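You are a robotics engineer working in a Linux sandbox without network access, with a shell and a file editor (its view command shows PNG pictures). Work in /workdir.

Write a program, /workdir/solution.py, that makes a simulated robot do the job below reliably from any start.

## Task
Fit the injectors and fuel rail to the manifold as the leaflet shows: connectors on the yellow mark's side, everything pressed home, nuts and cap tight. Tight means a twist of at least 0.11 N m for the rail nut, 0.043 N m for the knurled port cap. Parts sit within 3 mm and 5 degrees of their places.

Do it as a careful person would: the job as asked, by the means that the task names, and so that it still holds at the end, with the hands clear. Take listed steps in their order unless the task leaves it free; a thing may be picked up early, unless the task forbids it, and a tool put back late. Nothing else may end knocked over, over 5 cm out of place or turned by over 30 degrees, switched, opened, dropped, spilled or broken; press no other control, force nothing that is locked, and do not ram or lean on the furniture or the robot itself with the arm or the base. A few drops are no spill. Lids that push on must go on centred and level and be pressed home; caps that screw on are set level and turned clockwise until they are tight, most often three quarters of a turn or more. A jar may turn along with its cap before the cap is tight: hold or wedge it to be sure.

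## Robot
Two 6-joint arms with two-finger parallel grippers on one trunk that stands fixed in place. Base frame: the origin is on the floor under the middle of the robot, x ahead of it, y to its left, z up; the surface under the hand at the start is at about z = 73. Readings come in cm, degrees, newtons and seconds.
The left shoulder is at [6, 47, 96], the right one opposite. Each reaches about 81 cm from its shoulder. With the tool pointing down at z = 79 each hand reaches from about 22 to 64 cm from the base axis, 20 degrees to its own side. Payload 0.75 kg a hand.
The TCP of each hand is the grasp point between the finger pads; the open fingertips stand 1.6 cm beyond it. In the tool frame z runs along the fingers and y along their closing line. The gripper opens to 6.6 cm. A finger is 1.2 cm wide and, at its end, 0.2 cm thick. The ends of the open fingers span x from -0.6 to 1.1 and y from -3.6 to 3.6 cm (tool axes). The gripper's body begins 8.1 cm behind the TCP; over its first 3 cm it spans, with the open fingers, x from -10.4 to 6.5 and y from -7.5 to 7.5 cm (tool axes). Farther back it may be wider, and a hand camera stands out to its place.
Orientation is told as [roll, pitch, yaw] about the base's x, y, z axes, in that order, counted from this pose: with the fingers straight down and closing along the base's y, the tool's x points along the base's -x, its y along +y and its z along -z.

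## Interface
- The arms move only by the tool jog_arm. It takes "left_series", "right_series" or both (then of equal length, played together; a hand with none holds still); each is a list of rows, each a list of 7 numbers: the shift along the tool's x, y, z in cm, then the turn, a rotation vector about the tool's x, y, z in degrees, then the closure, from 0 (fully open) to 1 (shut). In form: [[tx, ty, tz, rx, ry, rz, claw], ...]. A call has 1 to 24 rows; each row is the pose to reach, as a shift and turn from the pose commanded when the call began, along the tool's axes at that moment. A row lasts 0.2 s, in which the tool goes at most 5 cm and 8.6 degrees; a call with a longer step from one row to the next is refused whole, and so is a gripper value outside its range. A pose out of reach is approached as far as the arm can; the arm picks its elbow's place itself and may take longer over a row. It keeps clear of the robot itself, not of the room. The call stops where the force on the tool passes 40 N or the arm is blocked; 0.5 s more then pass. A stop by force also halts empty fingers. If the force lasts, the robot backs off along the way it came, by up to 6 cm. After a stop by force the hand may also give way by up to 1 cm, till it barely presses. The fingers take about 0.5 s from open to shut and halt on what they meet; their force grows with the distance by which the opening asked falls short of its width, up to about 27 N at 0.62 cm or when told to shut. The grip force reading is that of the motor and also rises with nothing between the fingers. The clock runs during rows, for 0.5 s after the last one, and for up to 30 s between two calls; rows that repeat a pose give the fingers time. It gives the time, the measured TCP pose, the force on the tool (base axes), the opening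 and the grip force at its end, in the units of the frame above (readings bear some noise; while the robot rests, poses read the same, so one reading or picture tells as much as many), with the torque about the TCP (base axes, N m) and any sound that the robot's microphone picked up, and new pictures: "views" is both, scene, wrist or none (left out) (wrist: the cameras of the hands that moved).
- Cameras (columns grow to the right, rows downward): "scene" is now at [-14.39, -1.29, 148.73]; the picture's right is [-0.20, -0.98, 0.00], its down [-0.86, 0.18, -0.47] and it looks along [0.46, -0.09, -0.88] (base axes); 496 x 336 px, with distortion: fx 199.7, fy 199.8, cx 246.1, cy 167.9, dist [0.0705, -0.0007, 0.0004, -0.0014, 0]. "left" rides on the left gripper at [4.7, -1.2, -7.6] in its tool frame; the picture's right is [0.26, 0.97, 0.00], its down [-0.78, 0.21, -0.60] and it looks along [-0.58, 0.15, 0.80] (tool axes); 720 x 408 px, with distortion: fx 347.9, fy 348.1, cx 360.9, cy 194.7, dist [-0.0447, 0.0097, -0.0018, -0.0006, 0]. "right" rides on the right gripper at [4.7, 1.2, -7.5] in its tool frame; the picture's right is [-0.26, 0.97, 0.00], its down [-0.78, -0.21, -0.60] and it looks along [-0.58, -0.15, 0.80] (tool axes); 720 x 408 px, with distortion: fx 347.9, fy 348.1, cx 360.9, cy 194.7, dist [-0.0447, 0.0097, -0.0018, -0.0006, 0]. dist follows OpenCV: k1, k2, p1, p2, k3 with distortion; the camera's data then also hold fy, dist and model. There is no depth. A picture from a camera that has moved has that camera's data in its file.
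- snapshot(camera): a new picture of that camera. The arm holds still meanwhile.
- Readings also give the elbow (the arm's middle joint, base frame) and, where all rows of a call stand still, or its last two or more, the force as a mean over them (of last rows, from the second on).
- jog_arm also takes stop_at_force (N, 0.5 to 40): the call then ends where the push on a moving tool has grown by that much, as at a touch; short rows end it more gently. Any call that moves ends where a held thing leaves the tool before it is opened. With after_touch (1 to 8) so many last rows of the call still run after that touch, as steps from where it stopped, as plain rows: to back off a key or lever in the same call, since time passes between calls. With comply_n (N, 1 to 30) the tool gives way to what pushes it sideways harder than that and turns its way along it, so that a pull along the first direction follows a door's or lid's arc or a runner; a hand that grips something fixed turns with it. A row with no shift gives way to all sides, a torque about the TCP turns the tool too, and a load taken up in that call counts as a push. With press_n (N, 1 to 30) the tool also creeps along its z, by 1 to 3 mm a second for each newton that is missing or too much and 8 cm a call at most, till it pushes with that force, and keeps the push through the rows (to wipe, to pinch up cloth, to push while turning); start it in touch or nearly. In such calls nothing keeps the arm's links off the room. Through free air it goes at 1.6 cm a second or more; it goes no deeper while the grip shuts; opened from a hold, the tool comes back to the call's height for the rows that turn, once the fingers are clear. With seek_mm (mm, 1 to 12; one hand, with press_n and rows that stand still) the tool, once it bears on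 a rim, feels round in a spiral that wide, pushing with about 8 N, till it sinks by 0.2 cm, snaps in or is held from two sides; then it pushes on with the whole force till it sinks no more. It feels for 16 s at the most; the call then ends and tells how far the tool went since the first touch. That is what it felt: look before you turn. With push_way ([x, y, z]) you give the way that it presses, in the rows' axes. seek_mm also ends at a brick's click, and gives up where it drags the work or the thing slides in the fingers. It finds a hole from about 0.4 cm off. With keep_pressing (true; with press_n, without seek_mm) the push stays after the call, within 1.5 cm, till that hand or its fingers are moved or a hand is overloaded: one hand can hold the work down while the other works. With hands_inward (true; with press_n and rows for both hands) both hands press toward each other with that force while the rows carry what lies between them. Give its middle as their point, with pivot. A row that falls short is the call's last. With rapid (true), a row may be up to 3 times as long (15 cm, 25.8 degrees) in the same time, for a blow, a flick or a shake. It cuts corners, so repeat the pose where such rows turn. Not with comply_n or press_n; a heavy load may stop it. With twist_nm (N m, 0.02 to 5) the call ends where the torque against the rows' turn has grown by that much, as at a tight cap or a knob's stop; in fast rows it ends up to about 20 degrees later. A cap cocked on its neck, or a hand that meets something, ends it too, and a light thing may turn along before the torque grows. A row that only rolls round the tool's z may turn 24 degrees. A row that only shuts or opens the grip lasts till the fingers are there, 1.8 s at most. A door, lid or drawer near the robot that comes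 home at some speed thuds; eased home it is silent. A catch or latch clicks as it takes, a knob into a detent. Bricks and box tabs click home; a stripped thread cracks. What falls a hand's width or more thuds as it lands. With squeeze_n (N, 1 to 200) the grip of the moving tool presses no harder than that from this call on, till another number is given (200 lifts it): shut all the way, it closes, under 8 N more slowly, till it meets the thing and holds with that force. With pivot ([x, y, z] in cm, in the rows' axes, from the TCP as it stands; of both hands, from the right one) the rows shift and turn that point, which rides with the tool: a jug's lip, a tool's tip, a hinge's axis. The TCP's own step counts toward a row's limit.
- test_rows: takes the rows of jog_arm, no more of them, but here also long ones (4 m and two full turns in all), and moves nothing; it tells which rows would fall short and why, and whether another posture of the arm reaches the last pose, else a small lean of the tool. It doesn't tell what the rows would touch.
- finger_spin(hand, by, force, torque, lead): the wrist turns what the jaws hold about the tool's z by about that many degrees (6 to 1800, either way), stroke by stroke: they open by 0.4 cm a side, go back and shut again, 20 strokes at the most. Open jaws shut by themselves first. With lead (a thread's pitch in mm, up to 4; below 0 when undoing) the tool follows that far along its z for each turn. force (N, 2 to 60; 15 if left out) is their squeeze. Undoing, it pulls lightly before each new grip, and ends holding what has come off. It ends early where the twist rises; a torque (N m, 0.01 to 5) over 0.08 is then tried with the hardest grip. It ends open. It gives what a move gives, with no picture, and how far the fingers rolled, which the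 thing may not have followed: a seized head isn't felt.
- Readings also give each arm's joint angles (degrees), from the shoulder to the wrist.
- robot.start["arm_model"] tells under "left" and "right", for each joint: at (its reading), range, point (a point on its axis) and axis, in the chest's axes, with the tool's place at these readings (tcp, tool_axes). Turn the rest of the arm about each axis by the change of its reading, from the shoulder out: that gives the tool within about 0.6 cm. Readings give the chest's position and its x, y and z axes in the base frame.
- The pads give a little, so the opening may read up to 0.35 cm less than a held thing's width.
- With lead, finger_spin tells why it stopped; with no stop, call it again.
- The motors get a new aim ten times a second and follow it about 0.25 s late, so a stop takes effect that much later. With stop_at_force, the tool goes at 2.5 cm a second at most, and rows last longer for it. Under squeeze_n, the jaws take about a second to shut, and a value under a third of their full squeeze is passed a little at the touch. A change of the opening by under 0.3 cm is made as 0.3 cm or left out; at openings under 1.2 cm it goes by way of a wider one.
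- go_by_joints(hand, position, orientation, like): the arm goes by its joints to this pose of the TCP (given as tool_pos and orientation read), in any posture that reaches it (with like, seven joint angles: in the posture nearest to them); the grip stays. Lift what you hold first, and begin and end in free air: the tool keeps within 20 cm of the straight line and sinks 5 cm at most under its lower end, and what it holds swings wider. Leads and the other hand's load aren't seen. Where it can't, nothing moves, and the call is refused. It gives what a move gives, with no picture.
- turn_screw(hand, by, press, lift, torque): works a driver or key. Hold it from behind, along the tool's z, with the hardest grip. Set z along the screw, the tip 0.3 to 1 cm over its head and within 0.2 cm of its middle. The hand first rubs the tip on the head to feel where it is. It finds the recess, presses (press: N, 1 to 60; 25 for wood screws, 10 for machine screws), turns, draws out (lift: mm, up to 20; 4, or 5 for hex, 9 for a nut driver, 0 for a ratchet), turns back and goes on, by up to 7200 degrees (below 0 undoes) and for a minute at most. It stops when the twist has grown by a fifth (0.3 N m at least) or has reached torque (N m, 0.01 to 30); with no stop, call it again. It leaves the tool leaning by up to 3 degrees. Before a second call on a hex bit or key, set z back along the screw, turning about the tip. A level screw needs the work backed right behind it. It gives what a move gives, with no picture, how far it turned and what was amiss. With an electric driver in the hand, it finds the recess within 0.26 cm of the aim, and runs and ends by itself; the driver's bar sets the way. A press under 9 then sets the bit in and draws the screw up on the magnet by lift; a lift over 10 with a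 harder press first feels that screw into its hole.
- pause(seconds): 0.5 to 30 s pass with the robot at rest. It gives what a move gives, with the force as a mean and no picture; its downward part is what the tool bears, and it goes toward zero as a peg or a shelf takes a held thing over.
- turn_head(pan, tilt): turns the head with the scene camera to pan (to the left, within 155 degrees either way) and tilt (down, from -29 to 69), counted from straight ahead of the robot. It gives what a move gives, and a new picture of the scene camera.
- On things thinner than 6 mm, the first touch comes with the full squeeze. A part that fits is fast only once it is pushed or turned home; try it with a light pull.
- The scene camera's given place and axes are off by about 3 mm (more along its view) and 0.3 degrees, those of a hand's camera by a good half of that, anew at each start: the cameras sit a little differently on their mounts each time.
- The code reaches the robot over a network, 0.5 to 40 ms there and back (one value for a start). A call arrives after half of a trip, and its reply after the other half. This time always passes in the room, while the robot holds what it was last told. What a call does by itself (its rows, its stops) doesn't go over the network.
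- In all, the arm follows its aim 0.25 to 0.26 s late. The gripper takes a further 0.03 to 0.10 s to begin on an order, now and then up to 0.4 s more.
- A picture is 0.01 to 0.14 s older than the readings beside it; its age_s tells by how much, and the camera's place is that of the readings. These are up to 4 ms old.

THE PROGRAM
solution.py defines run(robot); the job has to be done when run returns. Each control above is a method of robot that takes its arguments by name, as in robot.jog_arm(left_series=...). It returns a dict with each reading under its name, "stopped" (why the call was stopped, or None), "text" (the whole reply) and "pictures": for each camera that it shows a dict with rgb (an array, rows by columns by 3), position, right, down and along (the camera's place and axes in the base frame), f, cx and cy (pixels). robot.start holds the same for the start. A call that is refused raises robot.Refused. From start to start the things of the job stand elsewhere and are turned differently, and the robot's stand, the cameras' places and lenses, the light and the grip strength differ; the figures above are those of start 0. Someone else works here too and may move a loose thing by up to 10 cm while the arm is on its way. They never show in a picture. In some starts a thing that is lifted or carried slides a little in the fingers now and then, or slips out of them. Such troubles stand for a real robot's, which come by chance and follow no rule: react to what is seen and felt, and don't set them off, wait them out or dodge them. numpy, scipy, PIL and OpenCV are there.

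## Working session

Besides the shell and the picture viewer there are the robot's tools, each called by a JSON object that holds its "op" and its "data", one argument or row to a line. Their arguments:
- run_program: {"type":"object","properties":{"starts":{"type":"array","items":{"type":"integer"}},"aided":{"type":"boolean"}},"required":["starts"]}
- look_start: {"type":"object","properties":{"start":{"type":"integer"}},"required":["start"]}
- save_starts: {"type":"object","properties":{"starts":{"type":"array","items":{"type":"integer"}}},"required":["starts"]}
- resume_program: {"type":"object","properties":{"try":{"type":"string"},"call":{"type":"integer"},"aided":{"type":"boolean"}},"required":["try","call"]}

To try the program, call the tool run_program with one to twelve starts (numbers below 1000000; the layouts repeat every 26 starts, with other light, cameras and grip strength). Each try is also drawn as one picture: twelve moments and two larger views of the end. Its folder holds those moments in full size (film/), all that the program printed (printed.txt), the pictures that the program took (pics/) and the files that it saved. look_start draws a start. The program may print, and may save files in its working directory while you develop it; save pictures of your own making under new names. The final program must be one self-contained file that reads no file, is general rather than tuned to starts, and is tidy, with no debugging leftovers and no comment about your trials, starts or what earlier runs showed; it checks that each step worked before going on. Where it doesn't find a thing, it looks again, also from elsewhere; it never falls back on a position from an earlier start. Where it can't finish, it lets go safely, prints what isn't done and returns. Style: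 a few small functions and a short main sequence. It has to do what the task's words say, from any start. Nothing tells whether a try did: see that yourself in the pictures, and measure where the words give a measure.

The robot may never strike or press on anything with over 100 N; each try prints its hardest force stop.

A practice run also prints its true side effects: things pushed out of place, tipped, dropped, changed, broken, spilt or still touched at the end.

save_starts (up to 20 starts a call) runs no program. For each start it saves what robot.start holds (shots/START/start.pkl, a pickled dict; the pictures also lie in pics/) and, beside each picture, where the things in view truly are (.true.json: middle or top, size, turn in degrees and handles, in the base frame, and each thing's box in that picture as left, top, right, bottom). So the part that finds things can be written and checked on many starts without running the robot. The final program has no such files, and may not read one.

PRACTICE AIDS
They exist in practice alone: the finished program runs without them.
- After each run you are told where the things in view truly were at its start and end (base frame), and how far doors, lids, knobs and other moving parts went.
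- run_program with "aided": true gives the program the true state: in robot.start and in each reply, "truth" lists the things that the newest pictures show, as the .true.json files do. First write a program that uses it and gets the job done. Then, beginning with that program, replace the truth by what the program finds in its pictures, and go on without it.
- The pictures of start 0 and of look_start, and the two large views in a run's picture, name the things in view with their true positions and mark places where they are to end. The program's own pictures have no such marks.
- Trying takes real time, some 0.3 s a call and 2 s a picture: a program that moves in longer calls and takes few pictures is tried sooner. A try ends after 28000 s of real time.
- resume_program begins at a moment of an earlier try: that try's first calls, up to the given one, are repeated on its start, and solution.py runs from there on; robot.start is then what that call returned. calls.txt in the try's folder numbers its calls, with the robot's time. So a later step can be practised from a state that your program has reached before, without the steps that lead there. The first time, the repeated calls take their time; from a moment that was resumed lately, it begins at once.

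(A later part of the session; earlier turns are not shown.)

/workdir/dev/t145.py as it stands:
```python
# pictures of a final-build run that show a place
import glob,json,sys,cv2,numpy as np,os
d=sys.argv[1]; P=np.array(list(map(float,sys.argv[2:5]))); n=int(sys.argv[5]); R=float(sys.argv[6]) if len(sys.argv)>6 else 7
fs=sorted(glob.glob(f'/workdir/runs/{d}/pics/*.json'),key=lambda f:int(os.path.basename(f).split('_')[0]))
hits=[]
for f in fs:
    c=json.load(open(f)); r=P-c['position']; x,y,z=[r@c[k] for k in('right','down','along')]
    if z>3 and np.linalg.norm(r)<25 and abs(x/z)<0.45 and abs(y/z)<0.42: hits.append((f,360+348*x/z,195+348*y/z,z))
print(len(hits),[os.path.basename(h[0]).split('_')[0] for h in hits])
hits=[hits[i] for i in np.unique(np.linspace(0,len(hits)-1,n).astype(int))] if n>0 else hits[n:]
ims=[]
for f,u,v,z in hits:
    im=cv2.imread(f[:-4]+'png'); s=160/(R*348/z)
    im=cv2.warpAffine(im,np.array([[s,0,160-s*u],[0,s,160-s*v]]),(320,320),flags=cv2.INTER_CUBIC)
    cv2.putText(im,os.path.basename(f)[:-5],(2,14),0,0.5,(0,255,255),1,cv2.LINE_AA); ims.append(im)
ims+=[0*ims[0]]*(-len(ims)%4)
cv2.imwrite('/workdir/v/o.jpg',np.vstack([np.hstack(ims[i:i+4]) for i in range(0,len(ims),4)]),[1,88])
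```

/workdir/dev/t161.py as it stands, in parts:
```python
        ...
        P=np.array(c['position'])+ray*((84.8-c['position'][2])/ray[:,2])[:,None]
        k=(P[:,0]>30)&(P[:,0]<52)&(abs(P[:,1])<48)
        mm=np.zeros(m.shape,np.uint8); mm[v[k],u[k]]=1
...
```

View /workdir/v/o2.jpg

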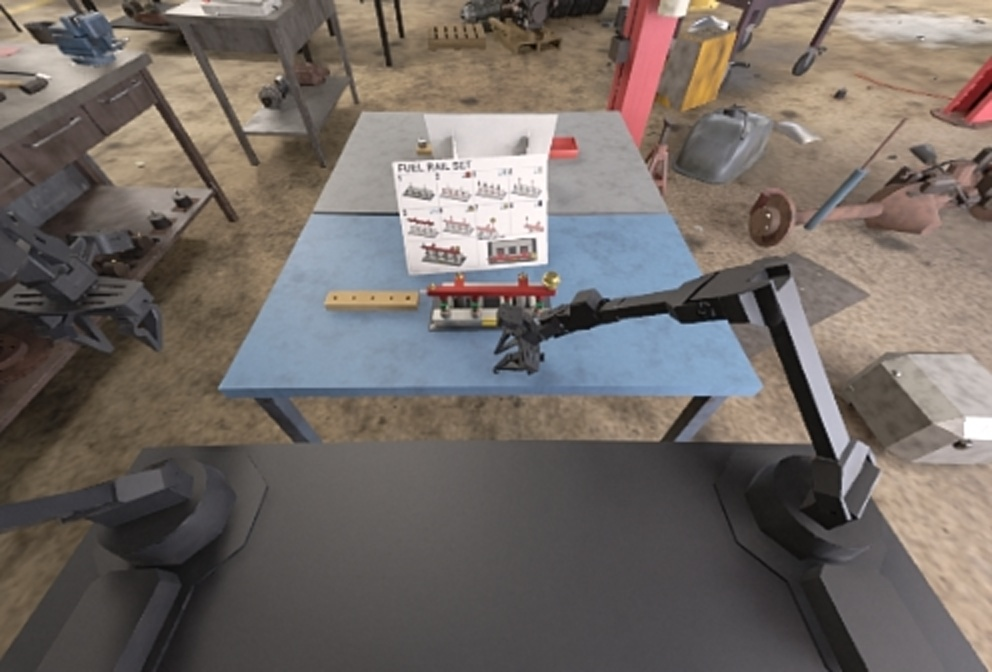

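```bash
cd /workdir && sed -i 's/(P\[:,0\]<52)/(P[:,0]<60)/' dev/t161.py && python3 dev/t161.py 072 261 262 263 264 265 267 268 269 270 271 272 273
```

```text
261 1582_scene.json 46.2 -0.4 31.0
262 1444_scene.json 46.3 -4.8 31.1
263 1568_scene.json 41.0 -14.3 31.5
264 1676_scene.json 40.0 -5.0 31.0
265 1875_scene.json 56.7 0.2 30.7
267 1455_scene.json 41.4 -10.1 30.8
268 1590_scene.json 40.9 -24.7 32.2
269 1784_scene.json 55.7 -9.5 30.4
270 1523_scene.json 45.5 -4.9 30.9
271 1519_scene.json 41.1 -14.5 31.4
272 1553_scene.json 41.6 -24.7 32.3
273 1875_scene.json 41.4 -25.2 31.9
```

View /workdir/v/o.jpg

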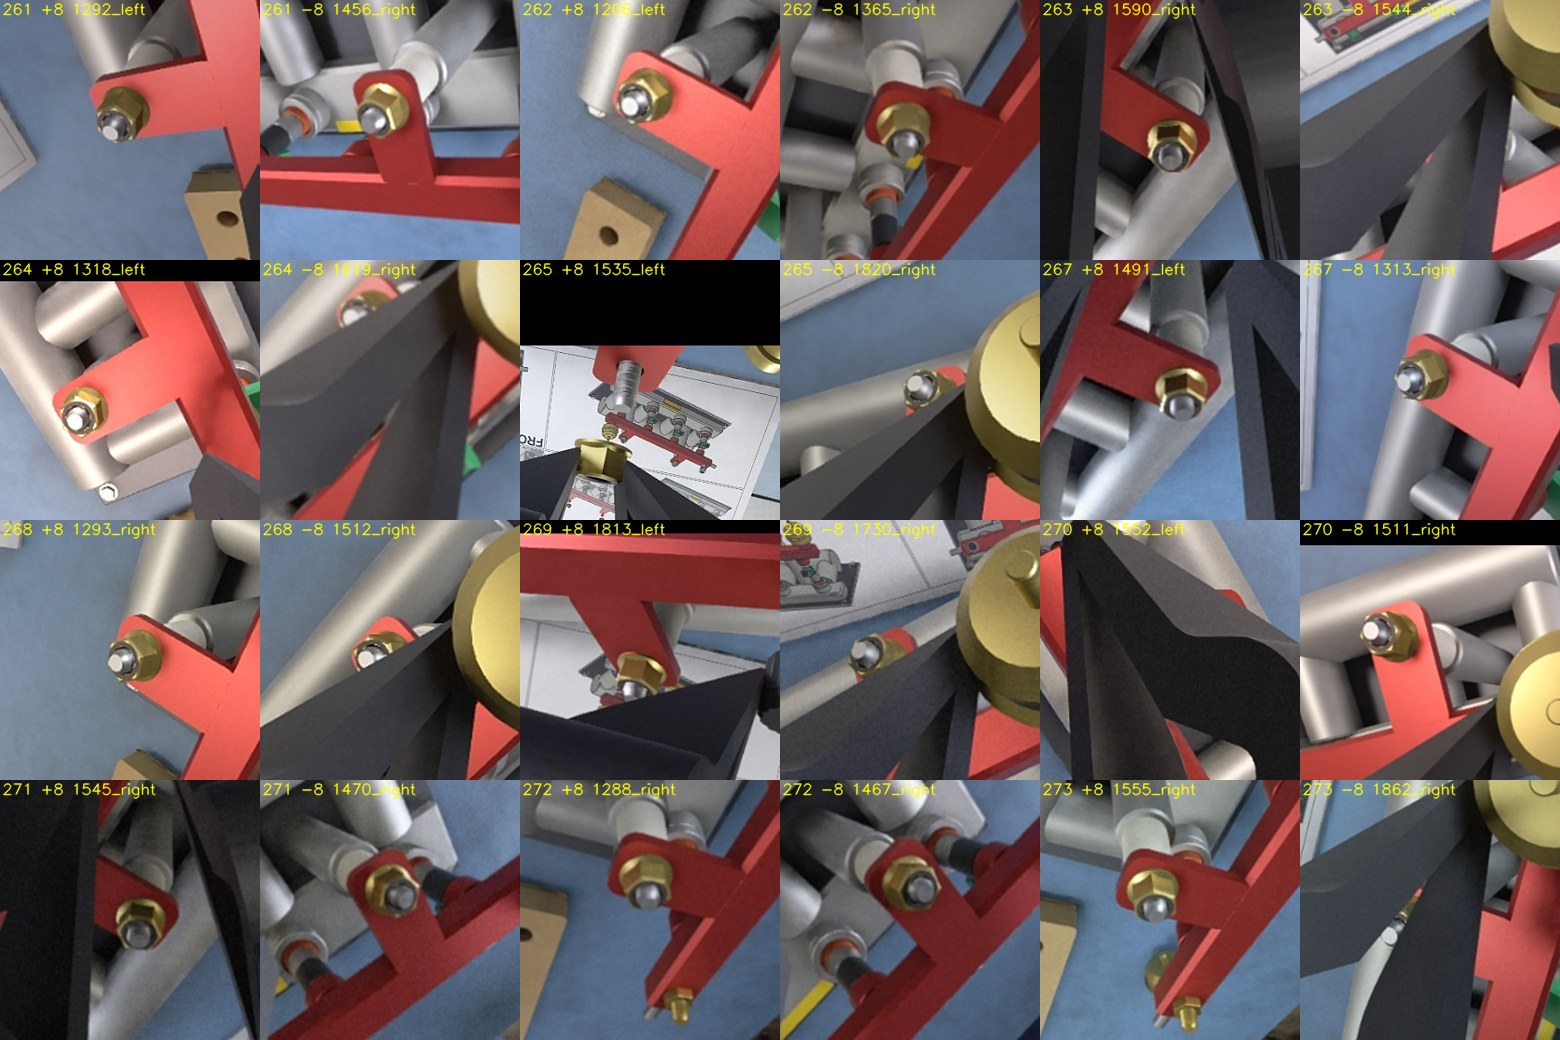

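```bash
cd /workdir && i=0; for a in "263 45.0 -22.3" "265 60.7 8.2" "270 49.5 3.1" "273 45.6 -33.0"; do set -- $a; python3 dev/t145.py 072_start$1 $2 $3 85.5 -1 5 | cut -c1-900; done; grep -n finger_spin runs/072_start{263,265,270,273}/calls.txt | head -40
```

```text
34 ['102', '104', '107', '112', '118', '123', '131', '139', '797', '808', '811', '828', '831', '851', '943', '953', '956', '959', '975', '978', '1046', '1050', '1059', '1065', '1068', '1124', '1179', '1376', '1380', '1394', '1517', '1520', '1544', '1564']
36 ['008', '010', '020', '038', '047', '053', '204', '300', '541', '552', '560', '577', '595', '615', '744', '747', '769', '772', '915', '932', '942', '945', '948', '1070', '1074', '1083', '1089', '1092', '1156', '1172', '1499', '1512', '1525', '1756', '1759', '1816']
41 ['008', '010', '015', '024', '028', '032', '039', '045', '531', '555', '568', '571', '589', '592', '608', '670', '674', '682', '687', '696', '699', '702', '714', '717', '959', '964', '972', '981', '984', '1091', '1159', '1162', '1281', '1284', '1327', '1492', '1499', '1548', '1552', '1628', '1631']
40 ['071', '073', '078', '089', '094', '099', '104', '112', '117', '120', '130', '1032', '1035', '1038', '1051', '1054', '1117', '1136', '1148', '1152', '1155', '1171', '1174', '1242', '1246', '1254', '1260', '1263', '1317', '1322', '1577', '1581', '1595', '1714', '1717', '1850', '1854', '1862', '1871', '1874']
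```

```bash
cd /workdir && python3 - <<'E'
import cv2,glob,numpy as np
ims=[]
for s,n in (('263','1394'),('265','1756'),('270','1281'),('273','1714'),('263','1709'),('265','1759'),('270','1284'),('273','1717')):
    f=glob.glob(f'runs/072_start{s}/pics/{n}_*.png')[0]
    im=cv2.resize(cv2.imread(f),(400,227),interpolation=cv2.INTER_AREA); cv2.putText(im,s+' '+n,(2,14),0,0.5,(0,255,255),1,cv2.LINE_AA); ims.append(im)
cv2.imwrite('v/o.jpg',np.vstack([np.hstack(ims[:4]),np.hstack(ims[4:])]),[1,90])
E
```

```text
(no output)
```

View /workdir/v/o.jpg

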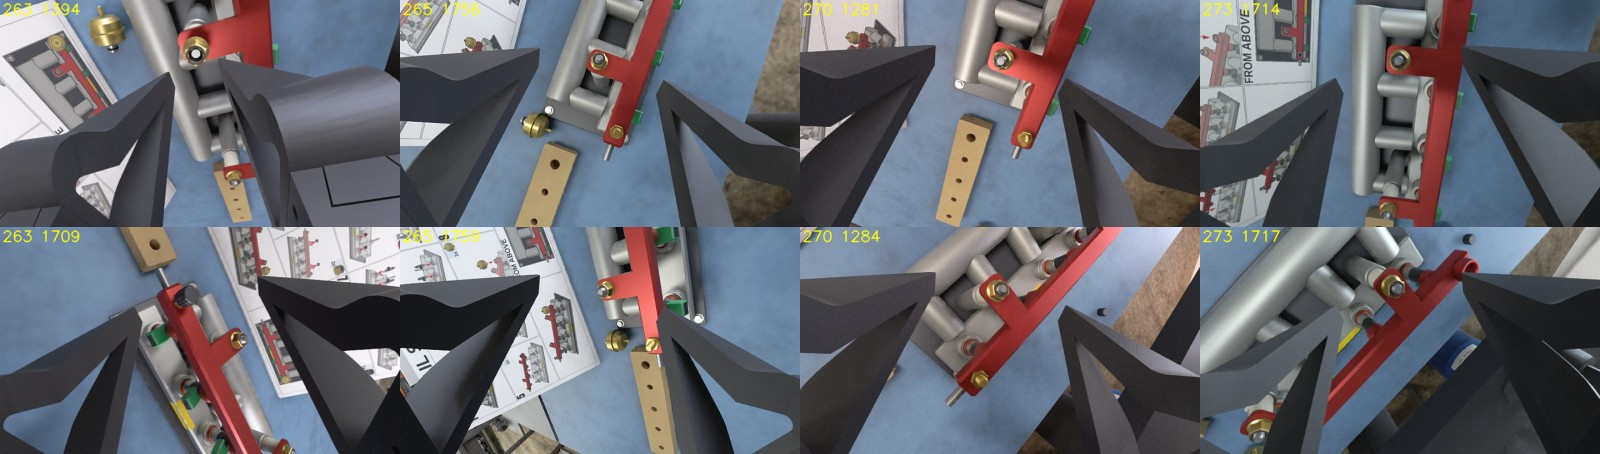

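{"op": "run_program", "data": {
  "starts": [274,275,276,277,278,279,280,281,282,283,284,285],
  "aided": false
}}

```text
start 274: the program ran to its end; ended at 2415 s after 1561 calls; force stops 0; side effects: none; picture: runs/073_start274/film.png
truly, at the start (base frame, cm): orange injector seal middle [41.0, 34.1, 73.5], turned 58.0 degrees; orange injector seal middle [39.9, 47.3, 73.5], turned -19.0 degrees; orange injector seal middle [28.3, 20.5, 73.5], turned -124.0 degrees; orange injector seal middle [39.9, 30.1, 73.5], turned -161.0 degrees; rail spacer middle [51.3, -31.4, 74.2], turned -86.0 degrees; rail spacer middle [38.1, -19.3, 74.2], turned 10.0 degrees; red fuel rail middle [30.1, -11.9, 75.3], turned 90.0 degrees; tested injector middle [63.8, 48.3, 73.9], turned 145.0 degrees; tested injector middle [35.7, 10.7, 73.9], turned 161.0 degrees; tested injector middle [55.8, 27.6, 73.9], turned 172.0 degrees; tested injector middle [34.4, 40.8, 73.9], turned 55.0 degrees; rail nut middle [59.4, 8.5, 73.5], turned 114.0 degrees; rail nut middle [42.7, -29.3, 73.5], turned -44.0 degrees; pressure regulator middle [57.4, 22.6, 75.1], turned 114.0 degrees; knurled port cap middle [44.5, -39.9, 73.8], turned 107.0 degrees; leaflet middle [73.6, -4.8, 86.3], turned -94.0 degrees
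truly, at the end (base frame, cm): orange injector seal middle [41.5, 9.0, 77.4], turned 6.0 degrees; orange injector seal middle [41.5, 16.9, 77.4], turned -29.0 degrees; rail spacer middle [45.7, 13.0, 83.3], turned 0.0 degrees; red fuel rail middle [43.6, 5.9, 84.2], turned -90.0 degrees; tested injector middle [40.5, 17.0, 79.6], turned -91.0 degrees; tested injector middle [40.5, 1.0, 79.6], turned -90.0 degrees; tested injector middle [40.5, -7.0, 79.6], turned -90.0 degrees; tested injector middle [40.5, 9.0, 79.6], turned -89.0 degrees; rail nut middle [45.7, 13.0, 85.5], turned 155.0 degrees; pressure regulator middle [41.4, -9.3, 87.7], turned 60.0 degrees; knurled port cap middle [41.5, 19.3, 86.3], turned -132.0 degrees; drilled board middle [48.0, 37.5, 74.2], turned -90.0 degrees
All parts are fitted.

start 275: the program ran to its end; ended at 695 s after 461 calls; force stops 0; side effects: none; picture: runs/073_start275/film.png
truly, at the start (base frame, cm): orange injector seal middle [55.2, 22.9, 73.5], turned 60.0 degrees; orange injector seal middle [44.2, 16.8, 73.5], turned -160.0 degrees; orange injector seal middle [54.7, 38.7, 73.5], turned 71.0 degrees; rail spacer middle [67.9, -42.3, 74.2], turned 13.0 degrees; rail spacer middle [46.8, -35.6, 74.2], turned -43.0 degrees; red fuel rail middle [43.7, -3.1, 75.3], turned -92.0 degrees; tested injector middle [45.0, 42.7, 73.9], turned 100.0 degrees; tested injector middle [53.2, 31.8, 73.9], turned -85.0 degrees; tested injector middle [65.5, 50.3, 73.9], turned 130.0 degrees; tested injector middle [48.3, 23.4, 73.9], turned -115.0 degrees; rail nut middle [37.0, -22.1, 73.5], turned -41.0 degrees; pressure regulator middle [70.0, 27.3, 75.1], turned -147.0 degrees; knurled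 port cap middle [52.2, -11.8, 73.8], turned 146.0 degrees
truly, at the end (base frame, cm): orange injector seal middle [56.6, 4.0, 77.6], turned 11.0 degrees; orange injector seal middle [56.5, -4.0, 77.4], turned -143.0 degrees; rail spacer middle [67.9, -42.3, 74.2], turned 13.0 degrees; rail spacer middle [46.8, -35.6, 74.2], turned -43.0 degrees; red fuel rail middle [43.7, -3.1, 75.3], turned -92.0 degrees; tested injector middle [45.0, 42.7, 73.9], turned 100.0 degrees; tested injector middle [53.2, 31.8, 73.9], turned -85.0 degrees; tested injector middle [65.5, 50.3, 73.9], turned 130.0 degrees; tested injector middle [48.3, 23.4, 73.9], turned -115.0 degrees; rail nut middle [37.0, -22.1, 73.5], turned -41.0 degrees; pressure regulator middle [70.0, 27.3, 75.1], turned -147.0 degrees; knurled port cap middle [52.2, -11.8, 73.8], turned 146.0 degrees
Trouble: the seal is not down on its seat
Trouble: the seal is not down on its seat
Trouble: the seal is not down on its seat
Trouble: the seal is not down on its seat
Trouble: the seal is not down on its seat
Trouble: the seal is not down on its seat
Trouble: the seal is not down on its seat
Trouble: the seal is not down on its seat
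Trouble: the seal is not down on its seat
Trouble: the seal is not down on its seat
Not fitted: seal, seal, seal, injector, injector, injector, injector, spacer, spacer, rail, nut, nut, regulator, cap

start 276: the program ran to its end; ended at 2590 s after 1643 calls; force stops 0; side effects: none; picture: runs/073_start276/film.png
truly, at the start (base frame, cm): orange injector seal middle [35.3, 25.8, 73.5], turned 10.0 degrees; orange injector seal middle [41.4, 14.6, 73.5], turned -172.0 degrees; orange injector seal middle [36.5, 8.6, 73.5], turned -34.0 degrees; orange injector seal middle [35.2, 15.3, 73.5], turned -38.0 degrees; rail spacer middle [24.0, -10.9, 74.2], turned 121.0 degrees; rail spacer middle [31.9, -27.7, 74.2], turned 24.0 degrees; red fuel rail middle [29.7, -4.1, 75.3], turned -90.0 degrees; tested injector middle [35.4, 34.2, 73.9], turned -103.0 degrees; tested injector middle [28.7, 18.8, 73.9], turned 153.0 degrees; tested injector middle [71.1, 29.9, 73.9], turned 132.0 degrees; tested injector middle [26.4, 29.6, 73.9], turned 61.0 degrees; rail nut middle [35.5, -0.2, 73.5], turned 156.0 degrees; rail nut middle [25.4, -23.5, 73.5], turned -66.0 degrees; pressure regulator middle [39.8, 17.0, 75.0], turned 162.0 degrees; knurled port cap middle [42.8, -24.9, 73.8], turned 28.0 degrees; drilled board middle [48.0, 27.5, 74.2], turned -90.0 degrees
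truly, at the end (base frame, cm): orange injector seal middle [41.5, 7.0, 77.4], turned 63.0 degrees; orange injector seal middle [41.5, -1.0, 77.4], turned -82.0 degrees; rail spacer middle [45.7, 3.0, 83.3], turned -24.0 degrees; red fuel rail middle [43.6, -4.1, 84.2], turned -90.0 degrees; tested injector middle [40.5, -9.0, 79.6], turned -90.0 degrees; tested injector middle [40.5, -1.0, 79.6], turned -89.0 degrees; tested injector middle [40.5, -17.0, 79.6], turned -90.0 degrees; tested injector middle [40.5, 7.0, 79.6], turned -89.0 degrees; rail nut middle [45.7, 3.0, 85.5], turned -113.0 degrees; pressure regulator middle [41.4, -19.3, 87.7], turned -23.0 degrees; knurled port cap middle [41.5, 9.3, 86.3], turned 68.0 degrees
All parts are fitted.

start 277: the program ran to its end; ended at 2391 s after 1530 calls; force stops 0; side effects: none; picture: runs/073_start277/film.png
truly, at the start (base frame, cm): orange injector seal middle [53.6, 12.5, 73.5], turned -17.0 degrees; orange injector seal middle [24.9, 50.3, 73.5], turned 141.0 degrees; orange injector seal middle [32.4, 23.7, 73.5], turned 93.0 degrees; orange injector seal middle [37.0, 44.5, 73.5], turned -155.0 degrees; rail spacer middle [55.0, -11.7, 74.2], turned -96.0 degrees; rail spacer middle [40.2, -24.7, 74.2], turned 26.0 degrees; red fuel rail middle [23.5, -3.8, 75.3], turned 87.0 degrees; tested injector middle [57.4, 27.3, 73.9], turned -103.0 degrees; tested injector middle [48.8, 51.8, 73.9], turned 123.0 degrees; tested injector middle [28.5, 33.7, 73.9], turned 62.0 degrees; tested injector middle [32.5, -3.1, 74.2], turned 162.0 degrees; rail nut middle [42.5, -33.7, 73.5], turned -7.0 degrees; rail nut middle [35.1, -37.6, 73.5], turned -28.0 degrees; pressure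 regulator middle [35.6, 23.1, 75.1], turned 4.0 degrees; knurled port cap middle [39.7, -18.1, 73.8], turned 140.0 degrees; leaflet middle [71.7, 1.4, 86.3], turned -82.0 degrees
truly, at the end (base frame, cm): orange injector seal middle [36.5, 12.0, 77.4], turned 133.0 degrees; orange injector seal middle [36.5, 4.0, 77.3], turned 81.0 degrees; rail spacer middle [40.7, 8.0, 83.3], turned 137.0 degrees; red fuel rail middle [38.7, 0.9, 84.2], turned -90.0 degrees; tested injector middle [35.5, -12.0, 79.6], turned -89.0 degrees; tested injector middle [35.5, 12.0, 79.6], turned -90.0 degrees; tested injector middle [35.5, 4.0, 79.6], turned -89.0 degrees; tested injector middle [35.5, -4.0, 79.6], turned -91.0 degrees; rail nut middle [40.7, 8.0, 85.5], turned 126.0 degrees; pressure regulator middle [36.5, -14.3, 87.7], turned 135.0 degrees; knurled port cap middle [36.6, 14.3, 86.3], turned 106.0 degrees; drilled board middle [43.0, 32.5, 74.2], turned -90.0 degrees
All parts are fitted.

start 278: the program ran to its end; ended at 2762 s after 1755 calls; force stops 0; side effects: none; picture: runs/073_start278/film.png
truly, at the start (base frame, cm): orange injector seal middle [38.9, 15.6, 73.5], turned -135.0 degrees; orange injector seal middle [46.1, 23.9, 73.5], turned -44.0 degrees; orange injector seal middle [44.6, 30.4, 73.5], turned -112.0 degrees; orange injector seal middle [40.8, 3.6, 73.5], turned -154.0 degrees; rail spacer middle [38.4, 8.7, 74.2], turned -156.0 degrees; rail spacer middle [42.5, -20.5, 74.2], turned -100.0 degrees; red fuel rail middle [34.3, -12.4, 75.3], turned -89.0 degrees; tested injector middle [33.9, 33.4, 73.9], turned 158.0 degrees; tested injector middle [31.2, 12.1, 73.9], turned 9.0 degrees; tested injector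 middle [31.3, 22.9, 73.9], turned 178.0 degrees; tested injector middle [55.9, 18.0, 74.1], turned 82.0 degrees; rail nut middle [53.5, -26.5, 73.5], turned 79.0 degrees; pressure regulator middle [46.0, 36.5, 75.1], turned -150.0 degrees; knurled port cap middle [60.2, -4.3, 73.8], turned -179.0 degrees; drilled board middle [53.0, 32.5, 74.2], turned -90.0 degrees
truly, at the end (base frame, cm): orange injector seal middle [46.5, 4.0, 77.4], turned 142.0 degrees; orange injector seal middle [46.5, 12.0, 77.4], turned -35.0 degrees; rail spacer middle [50.7, 8.0, 83.3], turned 172.0 degrees; red fuel rail middle [48.6, 0.9, 84.2], turned -90.0 degrees; tested injector middle [45.5, 12.0, 79.6], turned -91.0 degrees; tested injector middle [45.5, -4.0, 79.6], turned -91.0 degrees; tested injector middle [45.5, -12.0, 79.6], turned -88.0 degrees; tested injector middle [45.5, 4.0, 79.6], turned -90.0 degrees; rail nut middle [50.7, 8.0, 85.5], turned 98.0 degrees; pressure regulator middle [46.4, -14.3, 87.7], turned 136.0 degrees; knurled port cap middle [46.5, 14.3, 86.3], turned -131.0 degrees; drilled board middle [53.0, 32.5, 74.2], turned -90.0 degrees
Trouble: the nut slipped from the fingers
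All parts are fitted.

start 279: the program ran to its end; ended at 2727 s after 1749 calls; force stops 1, the hardest at 40 N; side effects: none; picture: runs/073_start279/film.png
truly, at the start (base frame, cm): orange injector seal middle [64.5, 29.3, 73.5], turned -123.0 degrees; orange injector seal middle [30.1, 12.7, 73.5], turned 171.0 degrees; orange injector seal middle [41.1, -0.6, 73.5], turned 76.0 degrees; orange injector seal middle [36.5, 34.2, 73.5], turned 65.0 degrees; rail spacer middle [30.1, -34.7, 74.2], turned 170.0 degrees; rail spacer middle [47.0, -36.4, 74.2], turned -56.0 degrees; red fuel rail middle [33.0, -14.9, 75.3], turned -97.0 degrees; tested injector middle [68.9, 20.2, 73.9], turned -163.0 degrees; tested injector middle [39.8, 19.8, 73.9], turned -3.0 degrees; tested injector middle [60.6, 14.2, 73.9], turned -44.0 degrees; tested injector middle [44.5, 28.3, 73.9], turned 88.0 degrees; rail nut middle [61.3, -15.7, 73.5], turned 19.0 degrees; pressure regulator middle [51.5, 39.1, 75.1], turned -28.0 degrees; knurled port cap middle [41.4, -25.9, 73.8], turned 22.0 degrees; drilled board middle [53.0, 22.5, 74.2], turned -90.0 degrees
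truly, at the end (base frame, cm): orange injector seal middle [46.5, 2.0, 77.3], turned 85.0 degrees; red fuel rail middle [48.6, -9.1, 84.2], turned -90.0 degrees; tested injector middle [45.5, -14.0, 79.6], turned -92.0 degrees; tested injector middle [45.5, -6.0, 79.6], turned -89.0 degrees; tested injector middle [45.5, 2.0, 79.6], turned -91.0 degrees; tested injector middle [45.5, -22.0, 79.6], turned -90.0 degrees; rail nut middle [50.7, -18.0, 85.5], turned -105.0 degrees; rail nut middle [50.7, -2.0, 85.5], turned 47.0 degrees; pressure regulator middle [46.5, -24.3, 87.7], turned 180.0 degrees; knurled port cap middle [46.5, 4.3, 86.3], turned -155.0 degrees
Trouble: the seal is no longer where it was
All parts are fitted.

start 280: the program ran to its end; ended at 2568 s after 1617 calls; force stops 0; side effects: none; picture: runs/073_start280/film.png
truly, at the start (base frame, cm): orange injector seal middle [32.7, 8.1, 73.5], turned -135.0 degrees; orange injector seal middle [34.2, 12.7, 73.5], turned -101.0 degrees; orange injector seal middle [38.8, 25.3, 73.5], turned -170.0 degrees; rail spacer middle [49.7, -33.5, 74.2], turned 107.0 degrees; rail spacer middle [35.6, -7.8, 74.2], turned 26.0 degrees; red fuel rail middle [26.9, -21.0, 75.3], turned -95.0 degrees; tested injector middle [59.3, 11.7, 73.9], turned -153.0 degrees; tested injector middle [54.5, 21.7, 73.9], turned 70.0 degrees; tested injector middle [55.5, -20.5, 73.9], turned 148.0 degrees; tested injector middle [55.5, 2.6, 73.9], turned -12.0 degrees; rail nut middle [41.8, -41.4, 73.5], turned -77.0 degrees; rail nut middle [41.6, -47.7, 73.5], turned -113.0 degrees; pressure regulator middle [30.3, 30.4, 75.1], turned 4.0 degrees; knurled port cap middle [35.9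, -40.6, 73.8], turned 113.0 degrees; drilled board middle [48.0, 17.5, 74.2], turned -90.0 degrees
truly, at the end (base frame, cm): orange injector seal middle [41.5, -27.0, 77.4], turned 139.0 degrees; orange injector seal middle [41.5, -19.1, 77.4], turned -85.0 degrees; red fuel rail middle [43.6, -14.1, 84.2], turned -90.0 degrees; tested injector middle [40.5, -19.0, 79.6], turned -90.0 degrees; tested injector middle [40.5, -27.0, 79.6], turned -91.0 degrees; tested injector middle [40.5, -11.0, 79.6], turned -90.0 degrees; tested injector middle [40.5, -3.0, 79.6], turned -91.0 degrees; pressure regulator middle [41.4, -29.3, 87.7], turned -173.0 degrees; knurled port cap middle [41.4, -0.7, 86.3], turned -60.0 degrees
All parts are fitted.

start 281: the program ran to its end; ended at 3348 s after 2073 calls; force stops 0; side effects: none; picture: runs/073_start281/film.png
truly, at the start (base frame, cm): orange injector seal middle [43.7, 27.2, 73.5], turned 104.0 degrees; orange injector seal middle [63.5, 24.7, 73.5], turned 154.0 degrees; orange injector seal middle [59.4, 16.9, 73.5], turned 107.0 degrees; orange injector seal middle [45.9, 21.9, 73.5], turned -152.0 degrees; rail spacer middle [64.1, -16.4, 74.2], turned -43.0 degrees; rail spacer middle [35.6, -16.3, 74.2], turned -108.0 degrees; red fuel rail middle [35.5, 3.9, 75.3], turned 84.0 degrees; tested injector middle [39.3, 34.3, 73.9], turned -38.0 degrees; tested injector middle [65.0, 31.4, 73.9], turned -103.0 degrees; tested injector middle [61.2, 40.1, 73.9], turned -144.0 degrees; tested injector middle [47.3, 9.1, 73.9], turned 101.0 degrees; rail nut middle [70.4, -29.4, 73.5], turned -37.0 degrees; rail nut middle [44.0, -36.8, 73.5], turned 103.0 degrees; pressure regulator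 middle [59.4, 11.0, 75.1], turned 81.0 degrees; drilled board middle [53.0, 22.5, 74.2], turned -90.0 degrees
truly, at the end (base frame, cm): orange injector seal middle [46.5, 2.0, 77.4], turned 38.0 degrees; red fuel rail middle [48.6, -9.1, 84.2], turned -90.0 degrees; tested injector middle [45.5, -14.0, 79.6], turned -90.0 degrees; tested injector middle [45.5, -22.0, 79.6], turned -90.0 degrees; tested injector middle [45.5, 2.0, 79.6], turned -89.0 degrees; rail nut middle [50.7, -2.0, 85.5], turned -130.0 degrees; pressure regulator middle [46.4, -24.3, 87.7], turned -97.0 degrees; knurled port cap middle [46.4, 4.3, 86.3], turned -113.0 degrees
Trouble: the left hand is held up
Trouble: the rail slipped from the fingers
All parts are fitted.

start 282: the program ran to its end; ended at 2642 s after 1657 calls; force stops 0; side effects: none; picture: runs/073_start282/film.png
truly, at the start (base frame, cm): orange injector seal middle [33.5, 18.5, 73.5], turned -29.0 degrees; orange injector seal middle [63.7, 31.0, 73.5], turned 113.0 degrees; orange injector seal middle [36.7, 24.0, 73.5], turned -154.0 degrees; orange injector seal middle [63.0, 18.0, 73.5], turned -165.0 degrees; rail spacer middle [30.9, -27.3, 74.2], turned -131.0 degrees; rail spacer middle [41.6, -30.3, 74.2], turned 55.0 degrees; red fuel rail middle [29.5, -4.1, 75.3], turned -89.0 degrees; tested injector middle [52.2, 30.0, 77.1], turned -119.0 degrees; tested injector middle [58.5, 43.4, 73.9], turned 40.0 degrees; tested injector middle [35.5, 3.3, 73.9], turned -38.0 degrees; tested injector middle [29.1, 34.3, 73.9], turned 111.0 degrees; rail nut middle [52.3, -28.1, 73.5], turned -103.0 degrees; rail nut middle [53.0, -24.4, 73.5], turned -97.0 degrees; pressure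 regulator middle [43.5, 14.8, 75.1], turned -172.0 degrees; knurled port cap middle [58.6, -18.0, 73.8], turned -172.0 degrees; drilled board middle [49.6, 28.2, 74.2], turned -92.0 degrees
truly, at the end (base frame, cm): orange injector seal middle [41.5, -1.0, 77.4], turned 50.0 degrees; orange injector seal middle [41.5, 7.0, 77.3], turned 88.0 degrees; rail spacer middle [45.7, 2.9, 83.3], turned -82.0 degrees; red fuel rail middle [43.6, -4.1, 84.2], turned -90.0 degrees; tested injector middle [40.5, -9.0, 79.6], turned -90.0 degrees; tested injector middle [40.5, -17.0, 79.6], turned -90.0 degrees; tested injector middle [40.5, -1.0, 79.6], turned -91.0 degrees; tested injector middle [40.5, 7.0, 79.6], turned -90.0 degrees; rail nut middle [45.7, 3.0, 85.5], turned -65.0 degrees; pressure regulator middle [41.4, -19.3, 87.7], turned 153.0 degrees; knurled port cap middle [41.5, 9.3, 86.3], turned 84.0 degrees
Trouble: the fingers missed the injector
All parts are fitted.

start 283: the program ran to its end; ended at 2366 s after 1466 calls; force stops 0; side effects: none; picture: runs/073_start283/film.png
truly, at the start (base frame, cm): orange injector seal middle [42.4, 33.8, 73.5], turned -174.0 degrees; orange injector seal middle [71.8, 35.6, 73.5], turned -56.0 degrees; orange injector seal middle [74.5, 28.6, 73.5], turned 56.0 degrees; orange injector seal middle [32.1, 26.1, 73.5], turned 115.0 degrees; rail spacer middle [29.6, 6.4, 74.2], turned 47.0 degrees; rail spacer middle [41.6, -28.4, 74.2], turned 97.0 degrees; red fuel rail middle [40.4, 3.3, 75.3], turned -96.0 degrees; tested injector middle [47.5, 34.9, 73.9], turned -15.0 degrees; tested injector middle [34.7, 43.3, 73.9], turned 0.0 degrees; tested injector middle [47.5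, 28.8, 73.9], turned 171.0 degrees; tested injector middle [53.2, 52.1, 73.9], turned -129.0 degrees; rail nut middle [31.8, -22.1, 73.5], turned 0.0 degrees; rail nut middle [39.2, -24.1, 73.5], turned -65.0 degrees; pressure regulator middle [38.6, 30.4, 75.1], turned -131.0 degrees; knurled port cap middle [61.9, -28.7, 73.8], turned -54.0 degrees; drilled board middle [53.0, 32.5, 74.2], turned -90.0 degrees
truly, at the end (base frame, cm): orange injector seal middle [46.5, 12.0, 77.4], turned 81.0 degrees; orange injector seal middle [46.5, 4.0, 77.4], turned 23.0 degrees; rail spacer middle [50.7, 8.0, 83.3], turned 152.0 degrees; red fuel rail middle [48.6, 0.9, 84.2], turned -90.0 degrees; tested injector middle [45.5, -4.0, 79.6], turned -92.0 degrees; tested injector middle [45.5, 12.0, 79.6], turned -89.0 degrees; tested injector middle [45.5, 4.0, 79.6], turned -89.0 degrees; tested injector middle [45.5, -12.0, 79.6], turned -90.0 degrees; rail nut middle [50.7, 8.0, 85.5], turned 152.0 degrees; pressure regulator middle [46.4, -14.3, 87.7], turned 52.0 degrees; knurled port cap middle [46.5, 14.3, 86.3], turned 106.0 degrees
All parts are fitted.

start 284: the program ran to its end; ended at 4465 s after 2333 calls; force stops 0; side effects: w regulator on the floor; picture: runs/073_start284/film.png
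truly, at the start (base frame, cm): orange injector seal middle [54.6, 24.1, 73.5], turned 166.0 degrees; orange injector seal middle [57.5, -19.2, 73.5], turned 97.0 degrees; orange injector seal middle [42.7, -5.1, 73.5], turned 79.0 degrees; rail spacer middle [30.4, -48.1, 74.2], turned -50.0 degrees; rail spacer middle [43.1, -45.1, 74.2], turned -78.0 degrees; red fuel rail middle [38.1, -24.9, 75.3], turned -95.0 degrees; tested injector middle [36.9, 6.1, 73.9], turned -22.0 degrees; tested injector middle [37.6, 18.3, 73.9], turned -35.0 degrees; tested injector middle [29.2, 16.8, 73.9], turned -27.0 degrees; tested injector middle [61.8, -4.8, 73.9], turned 29.0 degrees; rail nut middle [37.1, -47.1, 73.5], turned -46.0 degrees; rail nut middle [56.7, -25.9, 73.5], turned -158.0 degrees; pressure regulator middle [38.5, -3.4, 75.1], turned 101.0 degrees; knurled port cap middle [45.9, -59.2, 73.8], turned -177.0 degrees; drilled board middle [48.0, 7.5, 74.2], turned -90.0 degrees
truly, at the end (base frame, cm): orange injector seal middle [41.5, -21.1, 77.4], turned -18.0 degrees; orange injector seal middle [41.5, -29.0, 77.4], turned -178.0 degrees; red fuel rail middle [43.6, -24.1, 84.2], turned -90.0 degrees; tested injector middle [40.5, -21.0, 79.6], turned -90.0 degrees; tested injector middle [40.5, -37.0, 79.6], turned -90.0 degrees; tested injector middle [40.5, -29.0, 79.6], turned -92.0 degrees; tested injector middle [40.5, -13.0, 79.6], turned -91.0 degrees; knurled port cap middle [45.9, -59.2, 73.8], turned -177.0 degrees
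Trouble: the injector slipped from the fingers
Trouble: the regulator slipped from the fingers
Trouble: the regulator slipped from the fingers
Trouble: no loose regulator was found
Trouble: no loose regulator was found
Trouble: no loose regulator was found
Trouble: no loose regulator was found
Trouble: no loose regulator was found
Trouble: no loose regulator was found
Trouble: no loose regulator was found
Trouble: no loose regulator was found
Not fitted: regulator, cap

start 285: the program ran to its end; ended at 2537 s after 1614 calls; force stops 0; side effects: none; picture: runs/073_start285/film.png
truly, at the start (base frame, cm): orange injector seal middle [36.3, 12.3, 73.5], turned -123.0 degrees; orange injector seal middle [51.3, 15.5, 73.5], turned -29.0 degrees; orange injector seal middle [51.3, 35.4, 73.5], turned 90.0 degrees; orange injector seal middle [44.7, -8.0, 73.5], turned -129.0 degrees; rail spacer middle [70.6, -29.4, 74.2], turned -72.0 degrees; rail spacer middle [35.8, -20.3, 74.2], turned -43.0 degrees; red fuel rail middle [44.0, -33.1, 75.3], turned -87.0 degrees; tested injector middle [45.4, 16.7, 73.9], turned -29.0 degrees; tested injector middle [65.0, 26.5, 73.9], turned -133.0 degrees; tested injector middle [67.3, 37.3, 73.9], turned 88.0 degrees; tested injector middle [42.8, 35.7, 73.9], turned -45.0 degrees; rail nut middle [66.4, -30.2, 73.5], turned 70.0 degrees; rail nut middle [36.6, -27.6, 73.5], turned 18.0 degrees; pressure regulator middle [43.2, 15.5, 75.1], turned 37.0 degrees; knurled port cap middle [50.8, -36.6, 73.8], turned 19.0 degrees; drilled board middle [58.0, 22.5, 74.2], turned -90.0 degrees
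truly, at the end (base frame, cm): orange injector seal middle [51.5, -14.0, 77.4], turned 169.0 degrees; orange injector seal middle [51.5, -6.0, 77.4], turned -10.0 degrees; orange injector seal middle [51.5, 2.0, 77.4], turned -156.0 degrees; rail spacer middle [55.7, -2.0, 83.3], turned -98.0 degrees; red fuel rail middle [53.6, -9.1, 84.2], turned -90.0 degrees; tested injector middle [50.5, 2.0, 79.6], turned -90.0 degrees; tested injector middle [50.5, -6.0, 79.6], turned -88.0 degrees; tested injector middle [50.5, -22.0, 79.6], turned -89.0 degrees; tested injector middle [50.5, -14.0, 79.6], turned -89.0 degrees; rail nut middle [55.7, -2.0, 85.5], turned 140.0 degrees; pressure regulator middle [51.4, -24.3, 87.7], turned -7.0 degrees; knurled port cap middle [51.5, 4.3, 86.3], turned 125.0 degrees
All parts are fitted.
```

```bash
cd /workdir; wc -l src/*; grep -n "not down on its seat" -B60 -A25 src/*.py | cut -d- -f3- | cut -c1-170 | head -220
```

```text
   106 src/a_geometry.py
   244 src/b_shapes.py
   221 src/c_vision.py
   304 src/d_kinds.py
   385 src/e_arm.py
   172 src/f_bench.py
   191 src/g_plan.py
   404 src/h_handle.py
   110 src/i_steps.py
  2137 total
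            thing.pose = lifted(step.depth, seat)
            return
        arm.slide(lifted(1, arm.pose))
        arm.swing(target[:3, 3], 60)
    raise Trouble(f"the {step.kind.name} does not catch its thread")


# ---------------------------------------------------------------- pressing and turning what is on its seat

PRESSING = np.array([ry(-lean) @ DOWN @ rz(roll) @ at(-PAD_X - 0.45 * np.cos(np.radians(roll)), 0, -TIP_Z)
                     for lean in (8, 16, 24, 32, 40) for roll in (0, 180)])
FIRM = 27       # newtons, for a push fit


def check_seat(bench, step, thing, seat):
    """Look whether a part is on its seat, and how it stands there."""
    kind, others = step.kind, bench.others(thing)
    let_go(bench.busy)
    views = bench.look(carry(seat, kind.shape.bounds[1] * UP), 15 + 0.3 * kind.size, thing)
    if not views:
        raise Trouble(f"no hand gets a view of the {kind.name}'s seat")
    for view in views:
        view.pose = inv(sense_shift(bench, view, kind, seat[:3, 3])) @ view.pose
    lean = 12 if kind is SEAL else 1.5
    height, yaw, tilt = RANDOM.uniform(0, (step.depth, 360 * (kind is not RAIL), 2 * lean), (200, 3)).T
    poses = lifted(height + step.entry, seat) @ rz(yaw) @ rx(tilt) @ at(0, 0, -step.entry)
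    shares = share_of(kind.colour, views, [view.free for view in views], carry(poses, kind.patch[:100]))
    T, match = max((fit_edges(views, kind.shape, T, (lean, lean, 4, 0.05, 0.05, 0.1), carry(T, step.entry * UP), others)
                    for T in [seat, *poses[np.argsort(-shares)[:7]]]), key=score_of)
    thing.fitted = shares.max() > 0.3 and match > (0.42 if kind is RAIL else 0.53)
    thing.pose = T if thing.fitted else thing.pose
    note("check seat", kind.name, thing.fitted, len(views), shares.max(), match, (T - seat)[:3, 3], round(tilt_of(T)), yaw_of(inv(seat) @ T), tell(thing))
    if not thing.fitted:
        raise Trouble(f"the {kind.name} is not on its seat")


def reach_over(bench, thing, move):
    """Bring the open hand over a thing on its seat; gives the thing's pose as it is seen."""
    arm = bench.use(move.arm)
    arm.travel(lifted(3, thing.pose @ move.grip), move.width + SLACK)
    return sense_shift(bench, arm.snap(), thing.kind, thing.middle) @ thing.pose


def press_top(bench, thing, point, opening, force):
    """Press on a point on top of a thing with the corners of the fingertips, and feel that it is down."""
    poses = at(point) @ SPINS[:, None] @ PRESSING
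    costs = np.array([arm.effort(poses, opening, [thing]) + 0.3 * (arm is not bench.busy)
                      + 0.003 * np.abs(arm.joints(poses) - arm.q).max(-1) for arm in bench.arms])
    a, k, g = cheapest(costs, f"no hand has room to press on the {thing.kind.name}")
    arm, T = bench.use(bench.arms[a]), poses[k, g]
    arm.travel(lifted(2.5, T), opening + 2)
    T = sense_shift(bench, arm.snap(), thing.kind, point) @ T
    note("before press", tell(thing))
    arm.fingers(opening)
    arm.settle(lifted(0.8, T))
    arm.nudge(-0.2 * UP, -0.4 * UP)
    height = arm.push(carry(arm.pose @ inv(T), point), force, 0.6) - T[2, 3]
    note("pressed", height, "tilt", 180 - tilt_of(T))
    arm.slide(lifted(2.5, T))
    if not -0.6 < height < 0.3:
src/h_handle.py:303:        raise Trouble(f"the {thing.kind.name} is not down on its seat")


def press_seal(bench, step, seal, seat):
    """Push the seal in while the fingers keep it level, then press it home."""
    if bench.busy.held:
        bench.busy.fingers(0, 12)
        bench.busy.push(seal.middle, 14, 0.4)
    let_go(bench.busy)
    seal.pose = seat
    press_top(bench, seal, carry(seat, (0, 0, 1.1)), 1.1, FIRM - 5)


def press_rail(bench, step, rail, seat):
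    if bench.busy.held:
        bench.busy.push(carry(bench.busy.pose, (PAD_X, 0, 1)), 10, 0.6)
    let_go(bench.busy)
    rail.pose = seat
    for y in sorted((-11, 11), key=lambda y: -y * bench.busy.sign):
        press_top(bench, rail, carry(seat, (0, y, RAIL_TOP)), 0.6, FIRM)


def regrip(bench, thing, pose, angle=0):
    """Take a new hold of a thing that stands loose on its seat; tells how much of the angle that hold can turn."""
    let_go(bench.busy)
    thing.pose = lifted(0.1, pose)
```

```bash
cd /workdir && python3 dev/t145.py 073_start275 56.5 4.0 77.6 24 4
```

```text
33 ['195', '215', '246', '251', '259', '270', '289', '293', '296', '311', '315', '318', '335', '339', '342', '357', '360', '364', '383', '386', '390', '410', '413', '417', '436', '439', '442', '460', '463', '466', '484', '487', '490']
```

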